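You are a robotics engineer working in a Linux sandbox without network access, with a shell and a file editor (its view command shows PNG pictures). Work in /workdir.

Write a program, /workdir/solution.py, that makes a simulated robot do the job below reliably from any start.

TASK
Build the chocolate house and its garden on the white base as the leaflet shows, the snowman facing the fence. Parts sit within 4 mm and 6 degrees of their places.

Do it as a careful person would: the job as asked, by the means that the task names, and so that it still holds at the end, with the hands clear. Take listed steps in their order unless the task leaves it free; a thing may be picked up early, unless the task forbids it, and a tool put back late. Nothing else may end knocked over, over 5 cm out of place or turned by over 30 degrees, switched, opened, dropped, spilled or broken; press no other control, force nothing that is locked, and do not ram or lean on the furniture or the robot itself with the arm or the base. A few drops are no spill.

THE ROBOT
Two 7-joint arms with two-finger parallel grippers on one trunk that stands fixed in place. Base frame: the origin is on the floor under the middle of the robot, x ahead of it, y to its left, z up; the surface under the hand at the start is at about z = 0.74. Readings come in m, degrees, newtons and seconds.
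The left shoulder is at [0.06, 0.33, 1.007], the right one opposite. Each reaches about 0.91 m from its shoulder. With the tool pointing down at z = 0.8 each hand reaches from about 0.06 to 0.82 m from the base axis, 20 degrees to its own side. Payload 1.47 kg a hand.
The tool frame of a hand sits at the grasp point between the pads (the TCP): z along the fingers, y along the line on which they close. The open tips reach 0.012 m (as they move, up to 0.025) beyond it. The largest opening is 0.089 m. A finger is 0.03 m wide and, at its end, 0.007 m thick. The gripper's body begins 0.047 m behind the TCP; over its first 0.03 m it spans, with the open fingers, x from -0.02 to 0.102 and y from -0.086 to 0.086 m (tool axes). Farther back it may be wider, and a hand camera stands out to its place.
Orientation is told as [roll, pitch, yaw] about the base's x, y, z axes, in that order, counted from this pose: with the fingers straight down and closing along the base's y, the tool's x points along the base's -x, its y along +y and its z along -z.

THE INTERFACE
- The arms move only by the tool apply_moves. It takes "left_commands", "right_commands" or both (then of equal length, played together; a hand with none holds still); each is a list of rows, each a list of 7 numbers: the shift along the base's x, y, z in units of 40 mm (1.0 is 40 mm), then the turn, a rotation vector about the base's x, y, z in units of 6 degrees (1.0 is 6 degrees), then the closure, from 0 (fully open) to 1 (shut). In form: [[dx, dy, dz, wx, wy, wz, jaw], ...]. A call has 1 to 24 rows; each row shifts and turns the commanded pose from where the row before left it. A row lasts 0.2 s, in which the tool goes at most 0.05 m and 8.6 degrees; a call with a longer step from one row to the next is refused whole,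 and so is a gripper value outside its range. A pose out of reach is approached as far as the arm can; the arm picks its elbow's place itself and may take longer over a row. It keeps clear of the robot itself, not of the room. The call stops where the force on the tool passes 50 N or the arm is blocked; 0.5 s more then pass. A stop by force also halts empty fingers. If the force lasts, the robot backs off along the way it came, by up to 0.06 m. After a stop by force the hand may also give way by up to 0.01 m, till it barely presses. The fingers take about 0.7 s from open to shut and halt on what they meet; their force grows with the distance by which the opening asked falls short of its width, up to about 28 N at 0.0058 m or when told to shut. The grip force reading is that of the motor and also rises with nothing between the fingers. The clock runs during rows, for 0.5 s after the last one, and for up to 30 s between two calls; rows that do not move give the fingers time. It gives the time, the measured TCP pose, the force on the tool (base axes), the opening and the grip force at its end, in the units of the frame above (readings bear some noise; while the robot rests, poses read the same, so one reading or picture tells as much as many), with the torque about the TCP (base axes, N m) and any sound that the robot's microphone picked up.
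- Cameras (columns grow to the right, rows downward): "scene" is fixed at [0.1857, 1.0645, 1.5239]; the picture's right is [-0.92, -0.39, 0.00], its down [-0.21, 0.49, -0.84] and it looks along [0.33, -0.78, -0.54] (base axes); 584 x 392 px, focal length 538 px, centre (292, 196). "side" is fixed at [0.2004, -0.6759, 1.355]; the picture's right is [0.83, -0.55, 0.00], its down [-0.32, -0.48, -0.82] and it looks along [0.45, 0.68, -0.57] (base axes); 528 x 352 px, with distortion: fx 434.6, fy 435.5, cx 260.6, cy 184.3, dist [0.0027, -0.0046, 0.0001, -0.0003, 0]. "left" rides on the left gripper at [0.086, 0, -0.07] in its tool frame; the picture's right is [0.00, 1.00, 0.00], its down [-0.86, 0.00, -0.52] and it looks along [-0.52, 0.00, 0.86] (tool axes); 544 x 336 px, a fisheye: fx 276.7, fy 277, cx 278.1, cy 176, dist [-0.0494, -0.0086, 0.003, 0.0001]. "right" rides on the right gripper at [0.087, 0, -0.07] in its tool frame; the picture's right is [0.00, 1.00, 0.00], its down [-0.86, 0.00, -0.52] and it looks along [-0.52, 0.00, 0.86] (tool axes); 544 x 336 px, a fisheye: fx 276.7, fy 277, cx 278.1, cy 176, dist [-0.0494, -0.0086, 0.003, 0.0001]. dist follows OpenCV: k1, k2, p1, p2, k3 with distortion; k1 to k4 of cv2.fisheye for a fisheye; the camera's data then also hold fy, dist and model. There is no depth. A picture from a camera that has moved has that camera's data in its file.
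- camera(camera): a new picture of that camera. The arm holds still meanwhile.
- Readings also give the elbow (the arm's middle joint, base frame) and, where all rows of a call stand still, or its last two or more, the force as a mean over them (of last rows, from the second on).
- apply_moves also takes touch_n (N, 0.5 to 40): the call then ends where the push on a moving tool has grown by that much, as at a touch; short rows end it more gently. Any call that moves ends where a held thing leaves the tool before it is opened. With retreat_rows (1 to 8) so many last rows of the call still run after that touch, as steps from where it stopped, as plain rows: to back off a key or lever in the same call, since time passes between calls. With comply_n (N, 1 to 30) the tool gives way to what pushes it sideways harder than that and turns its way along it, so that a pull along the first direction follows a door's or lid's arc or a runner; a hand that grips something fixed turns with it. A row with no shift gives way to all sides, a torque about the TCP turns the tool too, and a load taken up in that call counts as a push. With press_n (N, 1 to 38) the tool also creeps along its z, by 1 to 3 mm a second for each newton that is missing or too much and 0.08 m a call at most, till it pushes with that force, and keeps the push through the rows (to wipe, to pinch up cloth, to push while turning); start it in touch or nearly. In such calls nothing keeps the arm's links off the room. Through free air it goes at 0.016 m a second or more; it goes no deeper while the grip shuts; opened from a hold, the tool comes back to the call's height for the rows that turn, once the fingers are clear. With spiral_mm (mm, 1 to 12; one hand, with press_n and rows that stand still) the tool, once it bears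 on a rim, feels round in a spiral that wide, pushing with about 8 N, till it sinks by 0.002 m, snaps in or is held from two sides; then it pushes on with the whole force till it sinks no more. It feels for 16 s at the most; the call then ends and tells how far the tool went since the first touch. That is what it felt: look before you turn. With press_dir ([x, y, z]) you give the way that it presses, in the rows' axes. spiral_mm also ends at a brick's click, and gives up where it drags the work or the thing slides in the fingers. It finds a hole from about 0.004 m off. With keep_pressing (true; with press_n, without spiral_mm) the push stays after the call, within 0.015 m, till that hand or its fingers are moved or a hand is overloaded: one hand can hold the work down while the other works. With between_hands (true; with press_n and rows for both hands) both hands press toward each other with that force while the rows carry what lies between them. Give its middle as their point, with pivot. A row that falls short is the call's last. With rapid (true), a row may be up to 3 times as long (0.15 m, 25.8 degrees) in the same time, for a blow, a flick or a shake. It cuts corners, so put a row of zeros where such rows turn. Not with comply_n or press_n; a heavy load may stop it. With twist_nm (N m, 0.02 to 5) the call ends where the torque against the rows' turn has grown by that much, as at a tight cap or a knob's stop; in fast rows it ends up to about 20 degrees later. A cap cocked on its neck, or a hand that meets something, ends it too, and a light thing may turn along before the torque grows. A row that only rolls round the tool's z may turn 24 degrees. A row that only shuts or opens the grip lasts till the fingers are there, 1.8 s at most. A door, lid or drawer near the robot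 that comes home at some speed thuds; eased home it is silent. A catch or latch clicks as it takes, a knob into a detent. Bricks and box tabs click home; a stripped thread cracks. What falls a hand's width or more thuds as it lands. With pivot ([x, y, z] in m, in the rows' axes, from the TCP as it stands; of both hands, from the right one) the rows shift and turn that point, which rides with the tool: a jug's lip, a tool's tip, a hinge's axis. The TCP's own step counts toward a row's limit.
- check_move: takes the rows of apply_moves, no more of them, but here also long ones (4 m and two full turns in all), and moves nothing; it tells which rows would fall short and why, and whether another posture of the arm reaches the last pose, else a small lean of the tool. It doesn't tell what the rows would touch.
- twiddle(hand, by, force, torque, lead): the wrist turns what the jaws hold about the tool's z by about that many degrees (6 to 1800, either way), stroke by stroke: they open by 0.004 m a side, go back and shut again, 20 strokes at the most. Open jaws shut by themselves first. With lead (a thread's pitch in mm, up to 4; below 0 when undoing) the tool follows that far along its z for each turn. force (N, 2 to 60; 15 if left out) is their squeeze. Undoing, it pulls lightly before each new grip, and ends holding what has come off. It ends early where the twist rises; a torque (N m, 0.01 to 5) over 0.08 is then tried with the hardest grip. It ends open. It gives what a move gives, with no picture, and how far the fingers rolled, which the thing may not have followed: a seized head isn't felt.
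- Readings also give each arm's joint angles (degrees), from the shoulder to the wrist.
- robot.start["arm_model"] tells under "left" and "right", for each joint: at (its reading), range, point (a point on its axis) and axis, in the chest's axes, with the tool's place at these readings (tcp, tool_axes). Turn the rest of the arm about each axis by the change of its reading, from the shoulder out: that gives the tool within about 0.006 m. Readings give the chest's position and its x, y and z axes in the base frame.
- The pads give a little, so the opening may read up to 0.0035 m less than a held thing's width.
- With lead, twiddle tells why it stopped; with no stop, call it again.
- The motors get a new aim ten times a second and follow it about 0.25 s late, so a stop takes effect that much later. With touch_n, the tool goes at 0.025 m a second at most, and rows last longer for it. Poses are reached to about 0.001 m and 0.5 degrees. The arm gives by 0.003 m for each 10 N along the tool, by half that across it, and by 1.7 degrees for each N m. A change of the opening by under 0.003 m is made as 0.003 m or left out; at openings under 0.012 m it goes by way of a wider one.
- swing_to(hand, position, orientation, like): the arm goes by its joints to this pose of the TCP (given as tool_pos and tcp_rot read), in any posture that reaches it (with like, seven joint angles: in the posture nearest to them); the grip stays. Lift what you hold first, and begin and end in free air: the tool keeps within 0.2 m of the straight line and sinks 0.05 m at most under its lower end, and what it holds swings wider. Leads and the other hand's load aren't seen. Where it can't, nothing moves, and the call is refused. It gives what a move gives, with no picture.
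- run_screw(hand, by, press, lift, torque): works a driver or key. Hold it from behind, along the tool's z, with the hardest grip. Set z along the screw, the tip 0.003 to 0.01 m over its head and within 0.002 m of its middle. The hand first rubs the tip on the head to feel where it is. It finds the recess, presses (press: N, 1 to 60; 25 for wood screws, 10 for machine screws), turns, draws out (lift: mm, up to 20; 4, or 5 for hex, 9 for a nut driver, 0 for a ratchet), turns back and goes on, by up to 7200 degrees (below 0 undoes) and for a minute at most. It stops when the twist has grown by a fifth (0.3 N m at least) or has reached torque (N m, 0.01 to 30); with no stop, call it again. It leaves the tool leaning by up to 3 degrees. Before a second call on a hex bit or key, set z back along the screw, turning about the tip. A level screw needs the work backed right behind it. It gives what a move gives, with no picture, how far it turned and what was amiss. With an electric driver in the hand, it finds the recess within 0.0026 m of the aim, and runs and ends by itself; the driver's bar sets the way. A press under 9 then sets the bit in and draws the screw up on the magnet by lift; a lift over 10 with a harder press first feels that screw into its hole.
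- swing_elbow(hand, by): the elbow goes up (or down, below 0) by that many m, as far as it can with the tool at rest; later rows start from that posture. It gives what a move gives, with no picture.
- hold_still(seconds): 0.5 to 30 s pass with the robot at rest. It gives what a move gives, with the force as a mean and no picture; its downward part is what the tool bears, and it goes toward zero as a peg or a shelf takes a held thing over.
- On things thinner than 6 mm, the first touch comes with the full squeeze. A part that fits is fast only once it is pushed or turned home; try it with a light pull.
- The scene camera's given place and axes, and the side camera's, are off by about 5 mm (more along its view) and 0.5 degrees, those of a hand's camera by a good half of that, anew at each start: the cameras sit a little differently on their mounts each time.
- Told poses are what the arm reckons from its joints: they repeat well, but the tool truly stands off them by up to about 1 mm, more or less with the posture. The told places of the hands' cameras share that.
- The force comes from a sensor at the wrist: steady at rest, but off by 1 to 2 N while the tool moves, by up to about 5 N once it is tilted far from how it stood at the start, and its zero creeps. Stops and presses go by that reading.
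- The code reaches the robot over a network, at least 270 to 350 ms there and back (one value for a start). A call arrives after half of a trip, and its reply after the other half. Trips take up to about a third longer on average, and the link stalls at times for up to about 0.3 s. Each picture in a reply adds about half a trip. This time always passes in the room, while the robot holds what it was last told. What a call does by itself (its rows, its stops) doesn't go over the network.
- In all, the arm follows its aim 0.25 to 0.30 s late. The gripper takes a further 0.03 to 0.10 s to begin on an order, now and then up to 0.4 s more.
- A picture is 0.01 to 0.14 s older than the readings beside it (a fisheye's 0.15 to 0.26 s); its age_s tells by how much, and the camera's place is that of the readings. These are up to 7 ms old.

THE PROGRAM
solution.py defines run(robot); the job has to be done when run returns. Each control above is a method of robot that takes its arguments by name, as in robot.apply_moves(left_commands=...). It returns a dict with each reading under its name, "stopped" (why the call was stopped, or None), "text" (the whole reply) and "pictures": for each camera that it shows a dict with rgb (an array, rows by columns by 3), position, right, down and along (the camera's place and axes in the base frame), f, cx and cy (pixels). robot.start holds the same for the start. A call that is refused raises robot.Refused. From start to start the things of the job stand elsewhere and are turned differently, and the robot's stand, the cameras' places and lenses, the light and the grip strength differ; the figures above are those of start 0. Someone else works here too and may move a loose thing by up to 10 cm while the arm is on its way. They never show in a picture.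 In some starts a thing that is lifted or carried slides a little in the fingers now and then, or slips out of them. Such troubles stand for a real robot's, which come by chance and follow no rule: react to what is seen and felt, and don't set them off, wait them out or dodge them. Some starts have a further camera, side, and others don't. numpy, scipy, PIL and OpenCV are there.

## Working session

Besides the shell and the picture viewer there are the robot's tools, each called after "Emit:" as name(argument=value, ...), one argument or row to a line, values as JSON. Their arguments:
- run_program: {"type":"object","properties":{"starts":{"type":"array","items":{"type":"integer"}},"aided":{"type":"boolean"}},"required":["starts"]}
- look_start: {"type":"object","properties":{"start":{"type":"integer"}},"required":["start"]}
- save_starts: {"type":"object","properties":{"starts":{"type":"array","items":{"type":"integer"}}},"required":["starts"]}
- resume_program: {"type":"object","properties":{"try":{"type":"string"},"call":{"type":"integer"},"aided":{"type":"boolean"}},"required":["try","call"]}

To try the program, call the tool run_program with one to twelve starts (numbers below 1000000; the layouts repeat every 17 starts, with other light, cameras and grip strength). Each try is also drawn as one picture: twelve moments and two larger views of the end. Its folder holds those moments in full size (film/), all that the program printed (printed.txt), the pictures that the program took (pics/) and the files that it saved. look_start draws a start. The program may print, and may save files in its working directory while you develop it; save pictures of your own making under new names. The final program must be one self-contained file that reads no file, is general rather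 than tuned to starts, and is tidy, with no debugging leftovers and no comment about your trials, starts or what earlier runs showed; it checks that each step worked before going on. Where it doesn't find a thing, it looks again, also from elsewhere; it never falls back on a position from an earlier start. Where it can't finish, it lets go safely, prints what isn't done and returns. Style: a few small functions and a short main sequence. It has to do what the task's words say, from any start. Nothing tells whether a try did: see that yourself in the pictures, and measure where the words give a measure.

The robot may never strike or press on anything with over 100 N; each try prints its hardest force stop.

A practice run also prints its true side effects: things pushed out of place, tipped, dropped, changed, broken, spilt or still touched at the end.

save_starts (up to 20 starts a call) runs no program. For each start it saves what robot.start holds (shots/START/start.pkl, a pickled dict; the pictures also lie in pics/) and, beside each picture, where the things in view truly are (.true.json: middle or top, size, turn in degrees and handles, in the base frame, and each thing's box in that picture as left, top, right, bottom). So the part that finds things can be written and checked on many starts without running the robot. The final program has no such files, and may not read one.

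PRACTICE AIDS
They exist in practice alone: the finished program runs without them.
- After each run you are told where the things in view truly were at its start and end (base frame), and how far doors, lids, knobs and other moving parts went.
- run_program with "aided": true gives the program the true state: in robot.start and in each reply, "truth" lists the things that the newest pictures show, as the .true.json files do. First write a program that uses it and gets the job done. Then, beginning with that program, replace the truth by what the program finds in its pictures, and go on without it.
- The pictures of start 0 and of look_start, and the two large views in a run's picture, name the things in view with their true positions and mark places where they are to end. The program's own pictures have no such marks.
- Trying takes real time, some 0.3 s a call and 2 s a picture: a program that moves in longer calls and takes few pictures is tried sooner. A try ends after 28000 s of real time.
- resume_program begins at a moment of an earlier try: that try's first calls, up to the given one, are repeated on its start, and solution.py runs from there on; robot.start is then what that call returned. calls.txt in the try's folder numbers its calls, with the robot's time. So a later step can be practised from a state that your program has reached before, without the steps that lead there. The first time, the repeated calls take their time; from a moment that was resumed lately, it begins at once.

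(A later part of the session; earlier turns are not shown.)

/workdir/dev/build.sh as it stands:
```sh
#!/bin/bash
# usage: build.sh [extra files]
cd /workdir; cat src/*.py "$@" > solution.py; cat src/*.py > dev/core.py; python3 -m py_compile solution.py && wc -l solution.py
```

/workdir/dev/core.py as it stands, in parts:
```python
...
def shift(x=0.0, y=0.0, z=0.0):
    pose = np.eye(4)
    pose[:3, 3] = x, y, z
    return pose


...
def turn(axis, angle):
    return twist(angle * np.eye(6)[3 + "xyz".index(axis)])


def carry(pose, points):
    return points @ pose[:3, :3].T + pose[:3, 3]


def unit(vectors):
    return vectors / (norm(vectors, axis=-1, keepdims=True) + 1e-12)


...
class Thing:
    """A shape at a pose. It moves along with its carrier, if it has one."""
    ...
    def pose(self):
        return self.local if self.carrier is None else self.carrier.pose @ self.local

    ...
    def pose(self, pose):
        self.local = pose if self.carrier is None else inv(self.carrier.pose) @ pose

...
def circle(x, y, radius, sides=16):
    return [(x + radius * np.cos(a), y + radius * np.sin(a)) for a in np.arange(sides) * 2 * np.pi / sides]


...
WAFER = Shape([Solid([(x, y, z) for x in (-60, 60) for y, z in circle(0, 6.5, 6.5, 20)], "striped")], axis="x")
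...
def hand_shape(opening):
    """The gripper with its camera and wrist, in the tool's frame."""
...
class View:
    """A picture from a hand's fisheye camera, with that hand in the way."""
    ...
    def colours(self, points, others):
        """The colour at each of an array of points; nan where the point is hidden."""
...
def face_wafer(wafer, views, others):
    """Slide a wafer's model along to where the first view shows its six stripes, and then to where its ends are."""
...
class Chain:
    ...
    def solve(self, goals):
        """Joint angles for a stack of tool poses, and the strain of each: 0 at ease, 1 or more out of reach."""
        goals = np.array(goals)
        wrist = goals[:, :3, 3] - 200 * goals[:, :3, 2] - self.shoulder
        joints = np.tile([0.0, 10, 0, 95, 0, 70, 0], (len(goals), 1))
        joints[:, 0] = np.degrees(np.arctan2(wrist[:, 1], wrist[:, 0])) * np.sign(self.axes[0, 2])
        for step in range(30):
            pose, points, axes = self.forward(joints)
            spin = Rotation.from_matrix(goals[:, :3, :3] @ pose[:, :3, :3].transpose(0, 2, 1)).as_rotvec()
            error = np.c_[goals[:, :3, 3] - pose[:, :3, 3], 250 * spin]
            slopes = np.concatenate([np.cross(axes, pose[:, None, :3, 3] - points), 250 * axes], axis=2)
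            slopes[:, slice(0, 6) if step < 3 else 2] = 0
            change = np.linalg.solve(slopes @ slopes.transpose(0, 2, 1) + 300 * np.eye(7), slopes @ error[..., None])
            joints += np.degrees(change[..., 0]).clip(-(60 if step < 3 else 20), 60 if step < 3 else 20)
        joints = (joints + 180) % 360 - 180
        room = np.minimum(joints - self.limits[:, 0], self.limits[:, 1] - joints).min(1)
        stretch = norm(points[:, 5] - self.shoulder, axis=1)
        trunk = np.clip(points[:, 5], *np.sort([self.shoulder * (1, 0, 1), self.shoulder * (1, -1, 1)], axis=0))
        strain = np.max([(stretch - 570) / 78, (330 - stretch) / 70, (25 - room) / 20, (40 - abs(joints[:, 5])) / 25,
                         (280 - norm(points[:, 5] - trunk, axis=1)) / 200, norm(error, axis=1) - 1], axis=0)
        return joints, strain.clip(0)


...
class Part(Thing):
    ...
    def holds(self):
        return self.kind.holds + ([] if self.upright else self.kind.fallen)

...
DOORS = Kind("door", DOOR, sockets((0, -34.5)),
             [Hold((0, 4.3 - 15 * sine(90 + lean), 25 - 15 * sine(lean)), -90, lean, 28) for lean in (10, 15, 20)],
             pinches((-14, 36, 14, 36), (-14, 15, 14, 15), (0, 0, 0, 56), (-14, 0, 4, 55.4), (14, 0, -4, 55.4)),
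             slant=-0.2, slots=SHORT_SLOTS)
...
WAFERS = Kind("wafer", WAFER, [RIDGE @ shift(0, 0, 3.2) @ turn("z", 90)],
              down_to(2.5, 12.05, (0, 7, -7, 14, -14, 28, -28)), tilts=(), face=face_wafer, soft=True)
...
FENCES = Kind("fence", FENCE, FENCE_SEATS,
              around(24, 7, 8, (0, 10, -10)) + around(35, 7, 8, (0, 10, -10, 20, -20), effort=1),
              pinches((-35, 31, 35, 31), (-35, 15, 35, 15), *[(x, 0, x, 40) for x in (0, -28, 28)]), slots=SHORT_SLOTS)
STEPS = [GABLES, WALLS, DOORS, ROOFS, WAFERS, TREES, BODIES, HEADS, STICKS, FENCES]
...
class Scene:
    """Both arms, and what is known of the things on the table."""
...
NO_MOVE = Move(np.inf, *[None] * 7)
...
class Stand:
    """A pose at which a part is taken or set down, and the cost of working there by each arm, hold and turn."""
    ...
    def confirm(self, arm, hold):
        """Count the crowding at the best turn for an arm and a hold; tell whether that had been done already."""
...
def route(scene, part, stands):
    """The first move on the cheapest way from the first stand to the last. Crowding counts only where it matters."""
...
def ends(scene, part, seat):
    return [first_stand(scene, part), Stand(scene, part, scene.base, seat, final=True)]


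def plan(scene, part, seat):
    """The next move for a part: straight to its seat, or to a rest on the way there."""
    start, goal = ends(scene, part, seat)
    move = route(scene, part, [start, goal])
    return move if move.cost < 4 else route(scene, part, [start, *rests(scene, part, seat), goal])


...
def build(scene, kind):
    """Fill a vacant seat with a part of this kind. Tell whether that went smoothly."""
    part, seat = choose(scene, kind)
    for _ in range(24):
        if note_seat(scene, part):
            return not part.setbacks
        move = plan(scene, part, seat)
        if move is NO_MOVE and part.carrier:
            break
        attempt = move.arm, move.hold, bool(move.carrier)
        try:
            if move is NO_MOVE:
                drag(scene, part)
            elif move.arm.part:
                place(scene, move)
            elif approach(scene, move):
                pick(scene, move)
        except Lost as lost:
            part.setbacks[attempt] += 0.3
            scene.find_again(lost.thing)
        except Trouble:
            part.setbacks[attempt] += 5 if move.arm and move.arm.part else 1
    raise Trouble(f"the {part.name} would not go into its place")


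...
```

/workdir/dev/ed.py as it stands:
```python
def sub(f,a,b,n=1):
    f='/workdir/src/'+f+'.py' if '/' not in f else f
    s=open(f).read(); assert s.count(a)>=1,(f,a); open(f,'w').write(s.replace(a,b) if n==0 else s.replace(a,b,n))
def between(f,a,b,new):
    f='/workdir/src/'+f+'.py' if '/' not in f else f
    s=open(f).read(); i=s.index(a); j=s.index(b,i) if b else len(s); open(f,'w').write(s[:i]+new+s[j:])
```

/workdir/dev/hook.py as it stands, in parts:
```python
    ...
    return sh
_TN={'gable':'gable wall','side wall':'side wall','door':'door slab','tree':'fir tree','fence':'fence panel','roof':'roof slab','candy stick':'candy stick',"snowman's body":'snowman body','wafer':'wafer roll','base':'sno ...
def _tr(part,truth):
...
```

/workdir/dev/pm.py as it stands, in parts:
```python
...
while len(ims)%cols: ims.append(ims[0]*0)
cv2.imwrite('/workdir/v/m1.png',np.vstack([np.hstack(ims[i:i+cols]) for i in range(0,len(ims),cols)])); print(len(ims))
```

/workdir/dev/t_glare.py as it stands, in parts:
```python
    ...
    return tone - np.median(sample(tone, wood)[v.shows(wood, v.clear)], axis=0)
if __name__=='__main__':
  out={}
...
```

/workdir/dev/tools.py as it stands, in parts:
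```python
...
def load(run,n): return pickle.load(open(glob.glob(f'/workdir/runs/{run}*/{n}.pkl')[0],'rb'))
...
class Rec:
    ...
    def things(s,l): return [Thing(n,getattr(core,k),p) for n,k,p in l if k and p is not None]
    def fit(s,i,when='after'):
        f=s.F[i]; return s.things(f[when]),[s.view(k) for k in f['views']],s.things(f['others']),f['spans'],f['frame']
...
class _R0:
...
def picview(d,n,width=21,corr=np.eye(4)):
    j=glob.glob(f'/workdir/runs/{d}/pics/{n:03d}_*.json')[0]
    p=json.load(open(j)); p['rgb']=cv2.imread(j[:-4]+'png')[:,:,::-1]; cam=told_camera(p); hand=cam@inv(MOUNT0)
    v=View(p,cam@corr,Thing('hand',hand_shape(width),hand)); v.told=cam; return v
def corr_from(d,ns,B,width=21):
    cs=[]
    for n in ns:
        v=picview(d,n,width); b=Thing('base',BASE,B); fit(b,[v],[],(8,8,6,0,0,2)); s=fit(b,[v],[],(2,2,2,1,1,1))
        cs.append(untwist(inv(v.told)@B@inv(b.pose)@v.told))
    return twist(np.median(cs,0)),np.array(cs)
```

```bash
cd /workdir; cut -c1-230 runs/037_start62/log.txt | sed 's/  */ /g' | sed 's/check_move.*moves nothing//' | head -70
```

```text
17 OK left 240 -30 0 [0.56 0. ] [-0.1 -0.6 0.2 0.2 0. -0.1] [-4.35 -0.2 4.2 0.33 0.2 -0.32 -0.12] every row is in reach
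28 OK left 240 -30 90 [0.56 0.17] [-0.1 -0.4 -0.4 0.2 0.1 -0. ] [-7.35 -0.21 7.3 0.23 0. -0.22 -0.02] every row is in reach
44 OK left 240 -30 180 [0.56 0. ] [ 0. -0.3 0. 0. -0.1 -0.2] [-0.54 -0.01 0.5 0.04 0.1 -0.03 0.09] every row is in reach
55 OK left 240 -30 270 [0.56 0. ] [-0.2 -0.6 -0.1 -0.1 0. -0. ] [-3.44 -0.01 3.4 0.03 0. 0.08 -0.01] every row is in reach
67 OK left 215 0 0 [0.6 0.01] [-0.2 -0.3 0.7 -0. -0.3 0.1] [-2.15 0.12 2. -0.04 0.8 -0.08 -0.82] every row is in reach
78 OK left 215 0 90 [0.6 0.24] [-0.8 0. 0.5 0. -0. -0. ] [-6.45 0.11 6.4 -0.03 1.3 -0.18 -1.12] every row is in reach
93 OK left 215 0 180 [0.6 0.01] [ 0. 0.3 0.5 0.1 0. -0.1] [-1.25 0.11 1.3 0.08 0.3 -0.18 -0.12] every row is in reach
105 OK left 215 0 270 [0.6 0.01] [ 0.1 -0.3 0.5 0.1 0.3 -0.1] [-4.54 -0.09 4.6 0.27 0.5 -0.38 -0.11] every row is in reach
117 OK left 190 0 0 [0.67 0.05] [-0.1 0.1 0. 0. 0.1 0.4] [-4.8 -0.03 4.9 0.03 1.2 -0.1 -1.18] every row is in reach
128 OK left 190 0 90 [0.67 0.42] [ 0.5 0. 0.4 0.1 -0.2 -0.1] [-4.91 -0.04 5. 0.14 1.6 -0.1 -1.18] every row is in reach
143 OK left 190 0 180 [0.67 0.05] [-0.5 -0.2 0.4 -0. -0.1 0.3] [-0.6 0.05 0.5 0.04 0.3 -0.1 -0.67] every row is in reach
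155 OK left 190 0 270 [0.67 0.05] [-0.4 -0.1 -0.4 0.1 -0.3 -0.3] [-3.7 -0.04 3.6 0.04 1.4 0.1 -0.97] every row is in reach
155 skip left 190 100 0 [1.82 0.36]
155 skip left 190 100 90 [1.82 0.36]
155 skip left 190 100 180 [1.82 0.36]
155 skip left 190 100 270 [1.82 0.36]
155 skip left 170 50 0 [1.33 0.02]
155 skip left 170 50 90 [1.33 0.43]
155 skip left 170 50 180 [1.33 0.02]
155 skip left 170 50 270 [1.33 0.02]
166 OK left 215 -80 0 [0.66 0.04] [-0.4 0.5 -0.2 -0. 0.1 -0.3] [-1.8 0.09 1.9 -0.12 -0.5 -0.07 0.73] every row is in reach
178 OK left 215 -80 90 [0.66 0.46] [ 0.3 0.2 0. 0.1 0. -0.1] [-5.7 -0.02 5.8 0.09 -0.9 -0.17 0.73] every row is in reach
193 OK left 215 -80 180 [0.66 0.04] [-0.2 -0.4 0.5 0.2 0. -0.1] [-1.6 -0.12 1.6 0.29 -0.1 -0.37 0.13] every row is in reach
204 OK left 215 -80 270 [0.66 0.04] [-0.2 0.2 0.7 0.1 -0.2 0. ] [-5.19 0.09 5.1 0.08 -0.4 -0.17 0.23] every row is in reach
219 OK right 240 -30 0 [0.56 0. ] [ 0.8 0.3 -0.3 -0.1 -0. -0.1] [-2.81 -0.15 2.8 0.15 0.1 -0.2 -0.14] every row is in reach
231 OK right 240 -30 90 [0.56 0.17] [ 0.1 0. 0.1 -0. -0.2 0. ] [-6.31 0.14 6.3 -0.04 0.2 0.1 -0.24] every row is in reach
246 OK right 240 -30 180 [0.56 0. ] [-0.2 0.1 -0.2 0.2 -0.1 -0.3] [ 0.2 0.14 -0.2 -0.24 0. 0.3 -0.23] every row is in reach
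258 OK right 240 -30 270 [0.56 0. ] [-0.5 -0.2 -0.3 -0.1 -0. -0.1] [-2.9 0.05 2.9 -0.05 0.1 -0. -0.23] every row is in reach
269 OK right 215 0 0 [0.6 0.01] [-0.5 0.1 0. 0. -0.1 -0.5] [-1.52 0.07 1.5 -0.11 0.41 0.13 -0.84] every row is in reach
281 OK right 215 0 90 [0.6 0.24] [-0.6 0.2 0. -0.1 0.2 0.2] [-6.22 -0.04 6.4 0.1 1.11 -0.17 -0.64] every row is in reach
296 OK right 215 0 180 [0.6 0.01] [ 0.5 -0.1 -0.1 -0.3 0. 0. ] [-0.31 -0.14 0.4 0.2 0.31 -0.27 -0.13] every row is in reach
307 OK right 215 0 270 [0.6 0.01] [ 0.3 -0.6 0.3 0.1 -0. 0. ] [-3.01 0.17 3.2 -0.11 0.51 -0.07 -0.33] every row is in reach
319 OK right 190 0 0 [0.67 0.05] [-0.3 -0.1 0. -0.2 -0.2 0. ] [-5.08 0.02 5. -0.04 1.71 -0.09 -1.4 ] every row is in reach
331 OK right 190 0 90 [0.67 0.43] [ 0.1 -0.8 0.6 -0.1 -0. -0.1] [-5.28 0.21 5.4 -0.03 1.41 -0.29 -1.1 ] every row is in reach
346 OK right 190 0 180 [0.67 0.05] [-0.2 0.6 0. 0.1 0.1 -0.2] [-1.67 0.01 1.7 -0.03 0.31 0.11 -0.39] every row is in reach
357 OK right 190 0 270 [0.67 0.05] [-0.6 0.3 0.6 -0.1 -0.2 0.3] [-3.77 0.12 3.7 0.06 1.41 -0.19 -0.89] every row is in reach
357 skip right 190 100 0 [1.82 0.36]
357 skip right 190 100 90 [1.82 0.36]
357 skip right 190 100 180 [1.82 0.36]
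357 skip right 190 100 270 [1.82 0.36]
357 skip right 170 50 0 [1.33 0.02]
357 skip right 170 50 90 [1.33 0.43]
357 skip right 170 50 180 [1.33 0.02]
357 skip right 170 50 270 [1.33 0.02]
369 OK right 215 -80 0 [0.66 0.04] [ 0.1 0.1 -0.9 -0. 0.3 -0.1] [-3.77 -0.17 3.9 0. -1. -0.04 0.71] every row is in reach
380 OK right 215 -80 90 [0.66 0.46] [ 0.4 0.7 -0.7 0.1 -0.2 0. ] [-8.37 0.03 8.4 -0.09 -1.1 0.26 0.81] every row is in reach
396 OK right 215 -80 180 [0.66 0.04] [-0.4 -0.5 0.9 -0.2 -0. -0.2] [ 2.24 0.13 -2.3 0.01 0.5 -0.34 -0.59] every row is in reach
407 OK right 215 -80 270 [0.66 0.04] [ 0.3 0.4 1. 0.1 0.1 -0.4] [-7.66 0.13 7.8 0.1 -1.4 -0.14 0.61] every row is in reach
```

```bash
cd /workdir; cat > /tmp/e.py <<'E'
from ed import *
sub('d_arm','''        strain = np.max([(stretch - 570) / 78, (330 - stretch) / 70, (25 - room) / 20, (40 - abs(joints[:, 5])) / 25,
                         (280 - norm(points[:, 5] - trunk, axis=1)) / 200, norm(error, axis=1) - 1], axis=0)
''','''        cramp = np.sqrt((280 - norm(points[:, 5] - trunk, axis=1)).clip(0) / 175)
        strain = np.max([(stretch - 570) / 78, (330 - stretch) / 70, (25 - room) / 20, (40 - abs(joints[:, 5])) / 25,
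                         cramp, norm(error, axis=1) - 1], axis=0)
''')
sub('d_arm','return joints, strain.clip(0)','return joints, strain')
E
cat dev/ed.py; dev/py /tmp/e.py; dev/build.sh; nproc; cat > dev/t_sweep.py <<'E'
from tools import *
import tools, multiprocessing as mp
def job(a):
    n,x,y,yaw=a; R0=tools._R0(n); out=[]
    for k in STEPS:
        sc=Scene(R0); sc.base.pose=shift(x,y,756)@turn('z',yaw)
        for kk in STEPS[:STEPS.index(k)]:
            for s in kk.seats: p=Part(kk,s,sc.base); p.seat=s; sc.things.append(p)
        if k is FENCES: pass
        p=Part(k,shift(500,-250,740)); sc.things.append(p)
        for s in k.seats:
            st=Stand(sc,p,sc.base,s,final=True)
            while True:
                c=st.costs.min(2); a,h=np.unravel_index(c.argmin(),c.shape)
                if c[a,h]==np.inf or st.confirm(a,h): break
            if c[a,h]>4: out.append('%s %.1f @%s'%(k.name[-4:],c[a,h],(sc.base.pose@s)[:2,3].round()))
    return (n,round(x),round(y),yaw),out
jobs=[]
for n in range(17):
    b=None
    for f in glob.glob(f'/workdir/shots/{n}/pics/*.true.json'):
        T=json.load(open(f)); T=T if isinstance(T,list) else T.get('things',T)
        for t in T:
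            if t['name']=='snow base': b=t
    x,y=np.array(b['centre'][:2])*1e3; yaw=b['yaw']
    for dx,dy in circle(0,0,100,6): jobs.append((n,x+dx,y+dy,yaw))
if __name__=='__main__':
    with mp.Pool(int(sys.argv[1])) as P:
        for a,o in P.imap(job,jobs):
            if o: print(a,o,flush=True)
E
time OMP_NUM_THREADS=1 OPENBLAS_NUM_THREADS=1 timeout 400 dev/py dev/t_sweep.py $(nproc)
```

```text
def sub(f,a,b,n=1):
    f='/workdir/src/'+f+'.py' if '/' not in f else f
    s=open(f).read(); assert s.count(a)>=1,(f,a); open(f,'w').write(s.replace(a,b) if n==0 else s.replace(a,b,n))
def between(f,a,b,new):
    f='/workdir/src/'+f+'.py' if '/' not in f else f
    s=open(f).read(); i=s.index(a); j=s.index(b,i) if b else len(s); open(f,'w').write(s[:i]+new+s[j:])
1844 solution.py
2
(0, 686, 114, -95.0) ['able inf @[754. 108.]']
(11, 708, 12, -85.0) ['able inf @[776.  18.]', 'tree inf @[762. -85.]']
(13, 692, 94, -90.0) ['able inf @[760.  94.]']
(14, 679, 43, -90.0) ['able inf @[748.  43.]']
(15, 371, 234, -169.0) ['door inf @[364. 267.]']
real	3m13.532s
user	6m17.393s
sys	0m0.381s
```

```bash
cd /workdir; cat > dev/t_wd.py <<'E'
from tools import *
D=[]
for d in sorted(glob.glob('/workdir/runs/0[23]*')):
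    import os
    if not os.path.exists(d+'/rec.pkl') or int(d.split('/')[-1][:3])<20: continue
    try: R=Rec(d.split('/')[-1])
    except Exception as e: continue
    R.dir=d; r=pickle.load(open(d+'/rec.pkl','rb')); R.V,R.F=r['views'],r['fits']; last={}
    for i,f in enumerate(R.F):
        if len(f['after'])==1 and f['after'][0][0]=='wafer' and f['share']>0.5:
            for k in f['views']: last[k]=i
    for k,i in last.items():
        v=R.V[k]; pose=R.F[i]['after'][0][2]
        held=abs(v['width']-12.5)<1.5
        D.append(dict(run=d.split('/')[-1],k=k,png=v['png'],pic=v['pic'],camera=v['camera'],tool=v['tool'],width=v['width'],pose=pose,held=held,share=R.F[i]['share']))
d='036_start66'; B=shift(421,146.5,756)@turn('z',-169.5); C,cs=corr_from(d,[60,67,73,80,86,89],B); CL,_=corr_from(d,[20,26,33,39],B)
for n in (341,344,349,351,357,642,647,652):
    wd=12 if n<357 else 19; v=picview(d,n,wd,C if n<600 else CL)
    w=Thing('wafer',WAFER,v.hand.pose@inv(WAFERS.holds[0].pose)) if n<357 else Thing('wafer',WAFER,B@WAFERS.seats[0]@shift(-26))
    s=fit(w,[v],[],(3,2,2,0,1,1)); j=glob.glob(f'/workdir/runs/{d}/pics/{n:03d}_*.json')[0]
    D.append(dict(run=d,k=n,png=cv2.imencode('.png',np.uint8(v.rgb))[1],pic=json.load(open(j)),camera=v.camera,tool=v.hand.pose,width=wd,pose=w.pose,held=n<357,share=s))
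pickle.dump(D,open('/workdir/dev/wd.pkl','wb'))
import collections; print(len(D),collections.Counter((x['run'][:3],bool(x['held'])) for x in D))
E
time dev/py dev/t_wd.py
```

```text
352 Counter({('025', False): 100, ('031', False): 75, ('022', False): 72, ('031', True): 35, ('022', True): 33, ('025', True): 23, ('020', False): 5, ('036', True): 4, ('036', False): 4, ('020', True): 1})
real	0m16.324s
user	0m11.983s
sys	0m3.004s
```

```bash
cd /workdir; cat > dev/t_wp.py <<'E'
from tools import *
D=pickle.load(open('/workdir/dev/wd.pkl','rb'))
def vw(x): return View(dict(x['pic'],rgb=cv2.imdecode(x['png'],1)),x['camera'],Thing('hand',hand_shape(round(x['width'])),x['tool']))
if __name__=='__main__':
    rows=[]; along=np.arange(-110,111)
    sel=[x for x in D if x['run'][:3] in ('031','036')]
    for x in sel:
        v=vw(x); w=Thing('wafer',WAFER,x['pose'])
        toward = unit((carry(inv(w.pose), v.camera[:3, 3]) - WAFER.middle) * (0, 1, 1))
        sides=np.array([carry(turn('x',a),toward) for a in np.linspace(-50,50,8)])
        pts=carry(w.pose,np.outer(along,(1,0,0))+WAFER.middle+6.5*sides[:,None])
        c=np.nan_to_num(v.colours(pts,[]),nan=0)[...,::-1]
        im=cv2.resize(np.uint8(c.clip(0,255)),None,fx=2,fy=2,interpolation=cv2.INTER_NEAREST)
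        im=np.pad(im,((0,2),(70,4),(0,0))); cv2.putText(im,'%s %s'%(x['run'][9:],'H' if x['held'] else x['k']),(2,12),0,.4,(0,255,255),1); rows.append(im)
    while len(rows)%3: rows.append(rows[0]*0)
    n=len(rows)//3
    cv2.imwrite('/workdir/v/m1.png',np.hstack([np.vstack(rows[i*n:i*n+n]) for i in range(3)]))
E
dev/py dev/t_wp.py
```

```text
(no output)
```

View /workdir/v/m1.png

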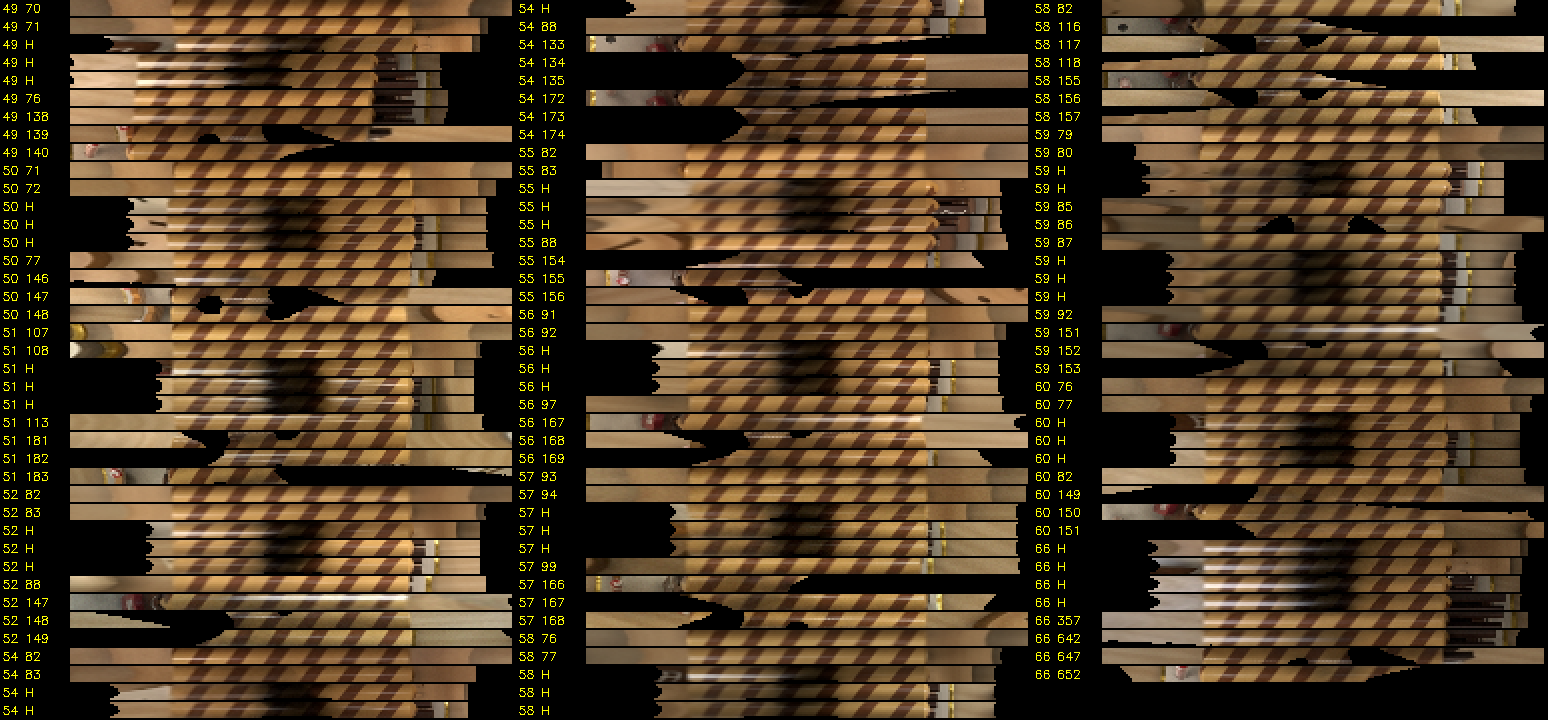

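```bash
cd /workdir; cat > dev/t_wq.py <<'E'
from t_wp import *
import os
along=np.arange(-180,181); A=np.linspace(-45,45,7)
if not os.path.exists('/workdir/dev/ws.pkl'):
    S=[]
    for x in D:
        v=vw(x); w=Thing('wafer',WAFER,x['pose'])
        toward = unit((carry(inv(w.pose), v.camera[:3, 3]) - WAFER.middle) * (0, 1, 1))
        pts=np.array([carry(w.pose,np.outer(along,(1,0,0))+WAFER.middle+6.5*carry(turn('x',a),toward)) for a in A])
        S.append(v.colours(pts,[]))
    pickle.dump(S,open('/workdir/dev/ws.pkl','wb'))
S=pickle.load(open('/workdir/dev/ws.pkl','rb'))
def dip(y,s): return np.nan_to_num(np.minimum(np.roll(y,9,-1),np.roll(y,-9,-1))-y).clip(0,s)/s
def score(c,mode):
    L=np.log(ndimage.uniform_filter1d(np.nan_to_num(c,nan=0),3,axis=1)+8); L[np.isnan(c)]=np.nan
    g=dip(L[...,1],.3)
    if mode=='old': d=dip(np.log(c[3,:,1]+8),.3)
    elif mode=='g': d=g.mean(0)
    elif mode=='c': d=dip(L@(-.5,1,-.5),.15).mean(0)
    elif mode=='gb': d=dip(L@(0,1,-1),.15).mean(0)
    elif mode=='rg': d=dip(L@(-1,1,0),.15).mean(0)
    elif mode=='min': d=np.minimum(g,dip(L@(-.5,1,-.5),.12)).mean(0)
    elif mode=='min3': d=np.min([g,dip(L@(-1,1,0),.1),dip(L@(0,1,-1),.1)],0).mean(0)
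    elif mode=='min2': d=np.min([dip(L@(-1,1,0),.1),dip(L@(0,1,-1),.1)],0).mean(0)
    return np.mean([np.roll(ndimage.gaussian_filter1d(d, 2), x) for x in range(-49, 47, 19)], axis=0),d
if __name__=='__main__':
  for mode in ('old','g','c','gb','rg','min','min3','min2'):
    M=[]
    for x,c in zip(D,S):
        s,_=score(c,mode); t=-20 if x['run']=='031_start49' and x['k']>73 else 0
        M.append((s[abs(along-t)<10].max(),s[abs(along-t)>=12].max(),np.isfinite(c[3,120:241,0]).mean()))
    M=np.array(M); h=np.array([x['held'] for x in D]); m=M[:,0]-M[:,1]; full=M[:,2]>.9
    print(mode,'held: score',np.percentile(M[h,0],[0,5,50]),'margin',np.percentile(m[h],[0,5,50]),'| free',np.percentile(M[~h&full,0],[0,5,50]),np.percentile(m[~h&full],[0,5,50]),'| part',np.percentile(m[~full],[0,5,50]))
    if mode in('min3','c'): print([(D[i]['run'],D[i]['k'],m[i].round(2)) for i in np.argsort(m)[:10]])
E
dev/py dev/t_wq.py
```

```text
old held: score [0.47 0.55 0.78] margin [-0.16 -0.07  0.09] | free [0.14 0.57 0.94] [-0.22 -0.03  0.11] | part [-0.27 -0.21 -0.05]
g held: score [0.51 0.58 0.67] margin [-0.08 -0.03  0.09] | free [0.12 0.61 0.85] [-0.24 -0.02  0.1 ] | part [-0.26 -0.15 -0.04]
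c held: score [0.48 0.52 0.61] margin [-0.06 -0.02  0.06] | free [0.03 0.43 0.65] [-0.06  0.    0.08] | part [-0.04 -0.02 -0.  ]
[('031_start49', 74, np.float64(-0.06)), ('025_start39', 95, np.float64(-0.06)), ('031_start59', 89, np.float64(-0.06)), ('031_start59', 90, np.float64(-0.05)), ('031_start59', 91, np.float64(-0.04)), ('031_start51', 183, np.float64(-0.04)), ('025_start38', 201, np.float64(-0.04)), ('025_start39', 96, np.float64(-0.04)), ('025_start38', 133, np.float64(-0.03)), ('025_start38', 162, np.float64(-0.03))]
gb held: score [0.35 0.43 0.52] margin [-0.1  -0.08  0.03] | free [0.05 0.25 0.47] [-0.12 -0.05  0.04] | part [-0.13 -0.05 -0.01]
rg held: score [0.4  0.44 0.54] margin [-0.06 -0.    0.06] | free [0.05 0.38 0.7 ] [-0.07  0.01  0.1 ] | part [-0.1  -0.05 -0.  ]
min held: score [0.44 0.47 0.59] margin [-0.08 -0.02  0.08] | free [0.   0.48 0.72] [-0.06  0.    0.1 ] | part [-0.04 -0.02 -0.  ]
min3 held: score [0.23 0.28 0.43] margin [-0.    0.01  0.06] | free [0.   0.27 0.51] [-0.03  0.    0.06] | part [-0.01 -0.    0.  ]
[('022_start31', 215, np.float64(-0.03)), ('025_start39', 95, np.float64(-0.03)), ('022_start31', 175, np.float64(-0.02)), ('025_start46', 102, np.float64(-0.01)), ('031_start49', 139, np.float64(-0.01)), ('031_start59', 89, np.float64(-0.0)), ('025_start39', 96, np.float64(-0.0)), ('025_start39', 97, np.float64(-0.0)), ('036_start66', 652, np.float64(-0.0)), ('025_start38', 202, np.float64(-0.0))]
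min2 held: score [0.24 0.3  0.44] margin [-0.    0.01  0.06] | free [0.   0.27 0.51] [-0.03  0.    0.06] | part [-0.01 -0.    0.  ]
```

```bash
cd /workdir; cat > dev/t_wr.py <<'E'
from t_wq import *
def score2(c,s1,s2,sm,off,agg):
    L=np.log(c+8)
    d=np.min([dip(L@w-0,s) if not off else (np.nan_to_num(np.minimum(np.roll(L@w,9,-1),np.roll(L@w,-9,-1))-L@w-off).clip(0,s)/s) for w,s in (((-1,1,0),s1),((0,1,-1),s2))],0)
    d=d.mean(0)
    d=ndimage.gaussian_filter1d(d,2)
    if agg: d=(d/agg).clip(0,1)
    return np.mean([np.roll(d, x) for x in range(-49, 47, 19)], axis=0)
h=np.array([x['held'] for x in D]); full=np.array([np.isfinite(c[3,120:241,0]).mean()>.9 for c in S])
T=[-20 if x['run']=='031_start49' and x['k']>73 else 0 for x in D]
if __name__=='__main__':
  for a in ((.1,.1,0,0,0),(.05,.05,0,0,0),(.1,.05,0,0,0),(.05,.03,0,.02,0),(.1,.1,0,0,.4),(.1,.05,0,0,.5),(.1,.05,0,0,.3),(.05,.05,0,0.02,.3)):
    M=[]
    for x,c,t in zip(D,S,T):
        s=score2(c,*a); M.append((s[abs(along-t)<10].max(),s[abs(along-t)>=12].max()))
    M=np.array(M); m=M[:,0]-M[:,1]
    print(a,'held',np.percentile(M[h,0],[0,5,50]),np.percentile(m[h],[0,5,20,50]),'| free',np.percentile(M[~h&full,0],[0,5,50]),np.percentile(m[~h&full],[0,5,20,50]),'| part',np.percentile(m[~full],[0,5,50]))
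  rows=[]
  for i in np.argsort(m)[:30]:
    im=cv2.resize(np.uint8(np.nan_to_num(S[i])[:,70:291,::-1].clip(0,255)),None,fx=3,fy=3,interpolation=cv2.INTER_NEAREST)
    im=np.pad(im,((0,3),(200,4),(0,0))); im[-3:,[200+150,200+510]]=255; cv2.putText(im,'%s %d %s %.2f %.2f'%(D[i]['run'].replace('start',''),D[i]['k'],'H' if h[i] else '',M[i,0],m[i]),(2,14),0,.45,(0,255,255),1); rows.append(im)
  cv2.imwrite('/workdir/v/m1.png',np.vstack(rows))
E
dev/py dev/t_wr.py
```

```text
(0.1, 0.1, 0, 0, 0) held [0.26 0.31 0.45] [0.   0.02 0.04 0.06] | free [0.   0.28 0.52] [-0.04  0.    0.04  0.06] | part [-0.01 -0.   -0.  ]
(0.05, 0.05, 0, 0, 0) held [0.36 0.4  0.55] [0.01 0.03 0.06 0.08] | free [0.01 0.39 0.63] [-0.03  0.01  0.05  0.08] | part [-0.01 -0.   -0.  ]
(0.1, 0.05, 0, 0, 0) held [0.3  0.35 0.49] [-0.    0.02  0.05  0.07] | free [0.   0.35 0.59] [-0.04  0.    0.04  0.08] | part [-0.01 -0.   -0.  ]
(0.05, 0.03, 0, 0.02, 0) held [0.3  0.35 0.49] [0.   0.02 0.05 0.06] | free [0.   0.33 0.58] [-0.04  0.    0.04  0.07] | part [-0.01 -0.    0.  ]
(0.1, 0.1, 0, 0, 0.4) held [0.64 0.73 0.89] [0.01 0.06 0.1  0.14] | free [0.01 0.68 1.  ] [-0.08  0.    0.1   0.16] | part [-0.02 -0.   -0.  ]
(0.1, 0.05, 0, 0, 0.5) held [0.61 0.67 0.86] [-0.    0.06  0.1   0.13] | free [0.01 0.69 0.99] [-0.08  0.01  0.1   0.16] | part [-0.03 -0.   -0.  ]
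(0.1, 0.05, 0, 0, 0.3) held [0.75 0.79 0.97] [0.   0.05 0.1  0.15] | free [0.01 0.85 1.  ] [-0.11 -0.01  0.13  0.16] | part [-0.05 -0.01 -0.  ]
(0.05, 0.05, 0, 0.02, 0.3) held [0.72 0.77 0.96] [-0.    0.04  0.11  0.15] | free [0.  0.8 1. ] [-0.09 -0.    0.14  0.17] | part [-0.05 -0.01  0.  ]
```

View /workdir/v/m1.png

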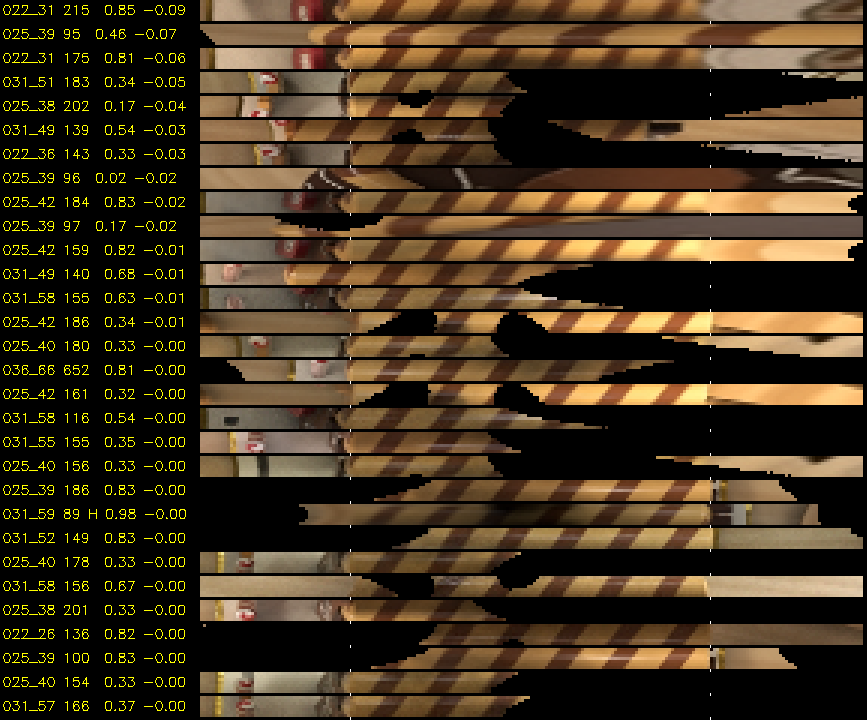

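```bash
cd /workdir; cat > /tmp/e.py <<'E'
from ed import *
between('c_vision','def face_wafer','def face_head','''def face_wafer(wafer, views, others):
    """Slide a wafer's model along to where the first view shows its six stripes, and then to where its ends are.

    A stripe is both redder and bluer than the biscuit on either side of it, which a gap or a shadow is not."""
    along = np.arange(-180, 181)
    toward = unit((carry(inv(wafer.pose), views[0].camera[:3, 3]) - WAFER.middle) * (0, 1, 1))
    skin = np.array([WAFER.middle + carry(turn("x", roll), 6.5 * toward) for roll in range(-45, 46, 15)])
    level = np.log(views[0].colours(carry(wafer.pose, skin[:, None] + np.outer(along, (1, 0, 0))), []) + 8)
    hues = level[..., ::2] - level[..., 1:2]
    peaks = np.nan_to_num(hues - np.maximum(np.roll(hues, 9, 1), np.roll(hues, -9, 1))).min(2).clip(0, 0.1)
    stripe = np.tanh(40 * ndimage.gaussian_filter1d(peaks.mean(0), 2))
    striped = np.mean([np.roll(stripe, x) for x in range(-49, 47, 19)], axis=0)
    if striped.max() > max(0.6, striped[abs(along) < 12].max() + 0.1):
        wafer.pose = wafer.pose @ shift(along[striped.argmax()])
        fit(wafer, views, others, (8, 0, 0, 0, 0, 0))
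    return striped.max() > 0.45


''')
E
dev/py /tmp/e.py; dev/build.sh; cat > dev/t_ws.py <<'E'
from t_wp import *
import collections
res=collections.defaultdict(list)
for x in D:
    v=vw(x); t=-20 if x['run']=='031_start49' and x['k']>73 else 0; P=x['pose']@shift(t)
    if t: w=Thing('wafer',WAFER,P); fit(w,[v],[],(3,0,0,0,0,0)); P=w.pose
    eye=carry(inv(P),v.camera[:3,3]); line=carry(P,np.outer(np.arange(-60,61),(1,0,0))+(0,0,13))
    full=np.isfinite(v.colours(line,[])[:,0]).mean()>.9
    key='held' if x['held'] else 'free' if full else 'part'
    for d in (0,-19,26):
        w=Thing('wafer',WAFER,P@shift(d)); ok=face_wafer(w,[v],[]); e=(inv(P)@w.pose)[0,3]
        res[key,d].append((ok,e,d,x['run'],x['k']))
    w=Thing('wafer',WAFER,P@shift(0,22,-8)); res[key,'aside'].append((face_wafer(w,[v],[]),0,0,x['run'],x['k']))
for k,r in res.items():
    e=np.array([a[1] for a in r]); d=r[0][2]
    print(k,len(r),'present',sum(a[0] for a in r),'right',(abs(e)<2.5).sum(),'unmoved',(abs(e-d)<.01).sum(),'wrong',[(a[3][:3]+a[3][9:],a[4],round(a[1],1)) for a in r if abs(a[1])>=2.5 and abs(a[1]-d)>.01][:12])
E
time dev/py dev/t_ws.py
```

```text
1848 solution.py
('free', 0) 144 present 140 right 144 unmoved 144 wrong []
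('free', -19) 144 present 140 right 117 unmoved 14 wrong [('02228', 141, np.float64(-3.6)), ('02232', 157, np.float64(6.0)), ('02235', 97, np.float64(6.7)), ('02542', 102, np.float64(4.0)), ('02542', 107, np.float64(3.0)), ('02545', 141, np.float64(3.3)), ('02546', 101, np.float64(-6.6)), ('03150', 146, np.float64(3.8)), ('03155', 83, np.float64(3.5)), ('03156', 169, np.float64(3.0)), ('03158', 157, np.float64(4.9)), ('03159', 87, np.float64(-2.7))]
('free', 26) 144 present 140 right 112 unmoved 19 wrong [('02228', 141, np.float64(-3.6)), ('02231', 175, np.float64(-17.2)), ('02231', 215, np.float64(-17.6)), ('02232', 157, np.float64(6.0)), ('02235', 97, np.float64(6.7)), ('02542', 102, np.float64(4.0)), ('02542', 107, np.float64(3.0)), ('02546', 101, np.float64(-6.6)), ('03150', 146, np.float64(3.8)), ('03155', 83, np.float64(3.5)), ('03158', 157, np.float64(4.9)), ('03159', 87, np.float64(-2.7))]
('free', 'aside') 144 present 1 right 144 unmoved 144 wrong []
('held', 0) 96 present 96 right 96 unmoved 96 wrong []
('held', -19) 96 present 96 right 94 unmoved 0 wrong [('02233', 73, np.float64(7.0)), ('02545', 76, np.float64(2.7))]
('held', 26) 96 present 96 right 73 unmoved 22 wrong [('02545', 76, np.float64(2.7))]
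('held', 'aside') 96 present 0 right 96 unmoved 96 wrong []
('part', 0) 112 present 85 right 112 unmoved 112 wrong []
('part', -19) 112 present 85 right 12 unmoved 55 wrong [('02225', 136, np.float64(3.9)), ('02226', 136, np.float64(27.5)), ('02226', 172, np.float64(11.6)), ('02231', 174, np.float64(14.7)), ('02231', 214, np.float64(15.2)), ('02235', 162, np.float64(18.0)), ('02235', 163, np.float64(18.0)), ('02236', 141, np.float64(30.2)), ('02236', 142, np.float64(16.4)), ('02537', 124, np.float64(20.4)), ('02537', 125, np.float64(21.0)), ('02537', 178, np.float64(21.0))]
('part', 26) 112 present 85 right 11 unmoved 98 wrong [('02234', 140, np.float64(-17.2)), ('03149', 140, np.float64(-30.4)), ('03666', 652, np.float64(-18.8))]
('part', 'aside') 112 present 0 right 112 unmoved 112 wrong []
real	0m30.775s
user	0m30.241s
sys	0m0.271s
```

```bash
cd /workdir; cat dev/t_replay.py | head -50; grep -l "find wafer" runs/0[23]*/log.txt | tr '\n' ' '; cp dev/src_036/* /tmp/ ; cat dev/src_036/*.py > dev/core_old.py
```

```text
import sys,importlib,os
if sys.argv[1]=='old': sys.modules['core']=importlib.import_module('core_old')
from tools import *
if os.environ.get('NOSHEEN'): TONES['sheen']=((9,9,9),(1,1,1))
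mode=sys.argv[2]; names=sys.argv[3].split(','); pats=sys.argv[4:]
RUNS=sorted(x.split('/')[-2] for r in pats for x in glob.glob(f'/workdir/runs/{r}*/rec.pkl'))
for run in RUNS:
    R=Rec(run); row=[]; t0=time.time()
    log=[l.split() for l in open(R.dir+'/log.txt').read().replace('[',' ').replace(']',' ').replace("snowman's ",'').replace('side wall','wall').replace('candy stick','stick').split('\n')]
    ends=[l for l in log if len(l)>3 and (l[1]=='found' or l[1:4]==['TROUBLE','in','find'])]
    finds=[f for f in R.F if 'find' in f]; built=min(int(l[0]) for l in log if len(l)>1 and l[1] in('BUILD','plan'))
    roofs=[np.array(l[3:6],float) for l in ends if l[1]=='found' and l[2]=='roof']
    for f,e in zip(finds,ends):
        sc=scene_of(f['state']); th=sc.things[f['find']]; fallen=isinstance(th,Part) and int(e[0])>built
        if fallen!=(mode=='fallen') or not any(n in th.name for n in names) or e[1]!='found': continue
        true=np.array(e[3:9],float); 
        if run=='031_start53' and true[1]<-500: true[:2]=361,140
        tm=carry(twist(true),th.shape.middle)
        views=[R.view(i) for i in f['views']]
        for v in views: v.camera=v.hand.pose@sc.arms[v.r['side']=='right'].mount
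        if os.environ.get('FAR'): views=[v for v in views if v.hand.pose[2,3]>980]
        G=sorted(sc.guesses(th,views,fallen,int(os.environ.get('ATT',0))),key=lambda g:-g.merit)
        ok=[norm(g.place-tm)<8 or (not fallen and th.shape is ROOF and min(norm((g.place-r)[:2]) for r in roofs)<8) for g in G]
        good=next((g for g,o in zip(G,ok) if o),None); bad=next((g for g,o in zip(G,ok) if not o),None)
        s=lambda g:'-' if g is None else '%.2f,%.2f,%.2f'%g[:3]
        row.append('%s%s %s vs %s'%('' if ok and ok[0] else '!!',th.name[-4:],s(good),s(bad)))
    print(run,' | '.join(row),'%.0fs'%(time.time()-t0),flush=True)
runs/020_start3/log.txt runs/025_start39/log.txt runs/025_start46/log.txt 
```

```bash
cd /workdir; export OMP_NUM_THREADS=1 OPENBLAS_NUM_THREADS=1; (timeout 280 dev/py dev/t_replay.py new fallen wafer 020_start3 025_start39 025_start46 > /tmp/n.txt 2>&1 &) ; timeout 280 dev/py dev/t_replay.py old fallen wafer 020_start3 025_start39 025_start46 2>&1 | cut -c1-400; sleep 5; cut -c1-400 /tmp/n.txt; grep -h "wafer" runs/025_start39/log.txt runs/025_start46/log.txt | grep -v "fit#" | cut -c1-170
```

```text
020_start3 afer 1.86,0.64,0.69 vs - 6s
025_start39 afer 2.03,0.58,0.79 vs - 4s
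025_start46 afer 2.04,0.74,0.63 vs 0.10,0.47,0.73 6s
020_start3 afer 1.86,0.64,0.69 vs - 5s
025_start39 afer 2.03,0.58,0.79 vs - 5s
025_start46 afer 2.04,0.74,0.63 vs - 5s
831 BUILD wafer after call 372
831 plan wafer left cost 1.62 hold 2 final  0.7s
865 plan wafer left cost 1.07 hold 2 final held 0.1s
874 DROP wafer descent [398.3  143.38 961.3 ]
904 find wafer views [95, 96, 97]
904 found wafer [399.21 142.58 848.93   0.     0.    93.91] upright 3.1s truth None
904 DONE wafer
905 BUILD wafer after call 393
905 plan wafer left cost 1.64 hold 2 final  0.4s
943 plan wafer left cost 1.07 hold 2 final held 0.1s
951 DROP wafer descent [404.32 114.43 909.51]
984 find wafer views [101, 102, 103]
984 found wafer [403.82 113.4  849.06   0.     0.    77.5 ] upright 3.8s truth None
984 DONE wafer
```

```bash
cd /workdir; cat > dev/t_door.py <<'E'
from tools import *
import tools
R0=tools._R0(15); sc=Scene(R0)
for a in sc.arms: print(a.chain.limits.T)
for x,y,yaw in ((371,234,-169),(421,200,-169),(421,230,-169),(340,147,-169),(340,180,-169),(350,150,180),(350,200,180),(450,230,180),(350,200,170),(350,200,-155)):
    B=shift(x,y,756)@turn('z',yaw); T=[B@DOORS.seats[0]@h.pose for h in DOORS.holds]
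    print((x,y,yaw),[(a.chain.solve(T)[1].round(2)) for a in sc.arms],sc.arms[0].chain.solve(T)[0][0])
E
dev/py dev/t_door.py
```

```text
[[-175. -116. -175.   -3. -175.  -95. -175.]
 [ 175.  118.  175.  181.  175.  178.  175.]]
[[-175. -116. -175.   -3. -175.  -95. -175.]
 [ 175.  118.  175.  181.  175.  178.  175.]]
(371, 234, -169) [array([1.53, 1.53, 1.49]), array([  0.94,   9.55, 131.12])] [  6.09 -11.29   0.   163.84  22.1   26.18  87.31]
(421, 200, -169) [array([0.79, 0.82, 0.8 ]), array([ 0.83,  2.17, 48.75])] [ 10.76  -1.66   0.   153.69  21.71  25.85  92.34]
(421, 230, -169) [array([0.82, 0.83, 0.8 ]), array([  7.96, 108.94, 184.97])] [  5.75  -2.25   0.   154.11  21.58  26.87  87.55]
(340, 147, -169) [array([1.75, 1.83, 1.83]), array([0.49, 0.5 , 0.52])] [ 24.87 -13.3    0.   166.82  22.01  22.05 105.73]
(340, 180, -169) [array([1.88, 1.93, 1.93]), array([0.49, 0.5 , 0.66])] [ 18.36 -15.65   0.   168.57  22.1   23.71  99.33]
(350, 150, 180) [array([1.4 , 1.42, 1.39]), array([0.32, 0.31, 0.53])] [ 21.8   -9.19   0.   162.    22.32  25.12  91.7 ]
(350, 200, 180) [array([1.55, 1.53, 1.47]), array([0.55, 0.83, 4.24])] [ 12.34 -11.76   0.   164.04  21.75  27.25  82.99]
(450, 230, 180) [array([0.35, 0.28, 0.18]), array([165.4 , 212.77, 266.01])] [  4.35   4.7    0.   144.86  19.55  31.16  77.5 ]
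(350, 200, 170) [array([1.32, 1.25, 1.16]), array([ 0.62,  0.92, 11.76])] [ 11.63  -9.19   0.   160.95  20.61  29.55  73.53]
(350, 200, -155) [array([2.08, 2.19, 2.2 ]), array([0.54, 0.58, 0.66])] [ 16.18 -18.03   0.   171.29  20.97  21.42 111.97]
```

```bash
cd /workdir; cat > /tmp/e.py <<'E'
from ed import *
sub('g_plan','''def plan(scene, part, seat):''','''def within_reach(scene, part, seat):
    goal = ends(scene, part, seat)[1]
    return route(scene, part, [goal, goal]) is not NO_MOVE


def plan(scene, part, seat):''')
sub('h_job','if move is NO_MOVE and part.carrier:','if move is NO_MOVE and (part.carrier or not within_reach(scene, part, seat)):')
E
dev/py /tmp/e.py; dev/build.sh; cat > dev/t_edge.py <<'E'
from tools import *
for s in list(range(61,73)):
    d=f'036_start{s}'; acc=[]
    xs=np.arange(120,330,3); pts=np.array([[(x,y,740) for y in range(-300,301,20)] for x in xs],float)
    for j in sorted(glob.glob(f'/workdir/runs/{d}/pics/0*_[lr]*.json'))[2:24]:
        v=picview(d,int(j.split('/')[-1].split('_')[0])); c=np.log(v.colours(pts,[])+8); acc.append(c[...,0]-c[...,2])
    with np.errstate(all='ignore'):
        m=np.nanmedian(np.array(acc),axis=0)
    wood=m>0.5*np.nanmedian(m[-10:])
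    print(s,[int(xs[np.flatnonzero(~wood[:,k]&np.isfinite(m[:,k])).max()]) if (~wood[:,k]&np.isfinite(m[:,k])).any() else None for k in (0,5,10,20,25,30)])
E
dev/py dev/t_edge.py 2>&1 | grep -v -i warn
```

```text
1853 solution.py
  m=np.nanmedian(np.array(acc),axis=0)
61 [159, 159, 159, 303, 162, 159]
62 [165, 168, 162, 171, 171, 171]
63 [162, 162, 162, 327, 162, 165]
64 [213, 210, 219, 216, 210, 216]
65 [168, 225, 225, 162, 162, 162]
66 [156, 156, 156, 327, 327, 159]
67 [165, 165, 165, 327, 165, 165]
68 [165, 165, 165, 216, 162, 159]
69 [162, 162, 159, 327, 162, 162]
70 [156, 156, 153, 153, 150, 150]
71 [222, 222, 222, 327, 327, 180]
72 [162, 165, 216, 213, 165, 159]
```

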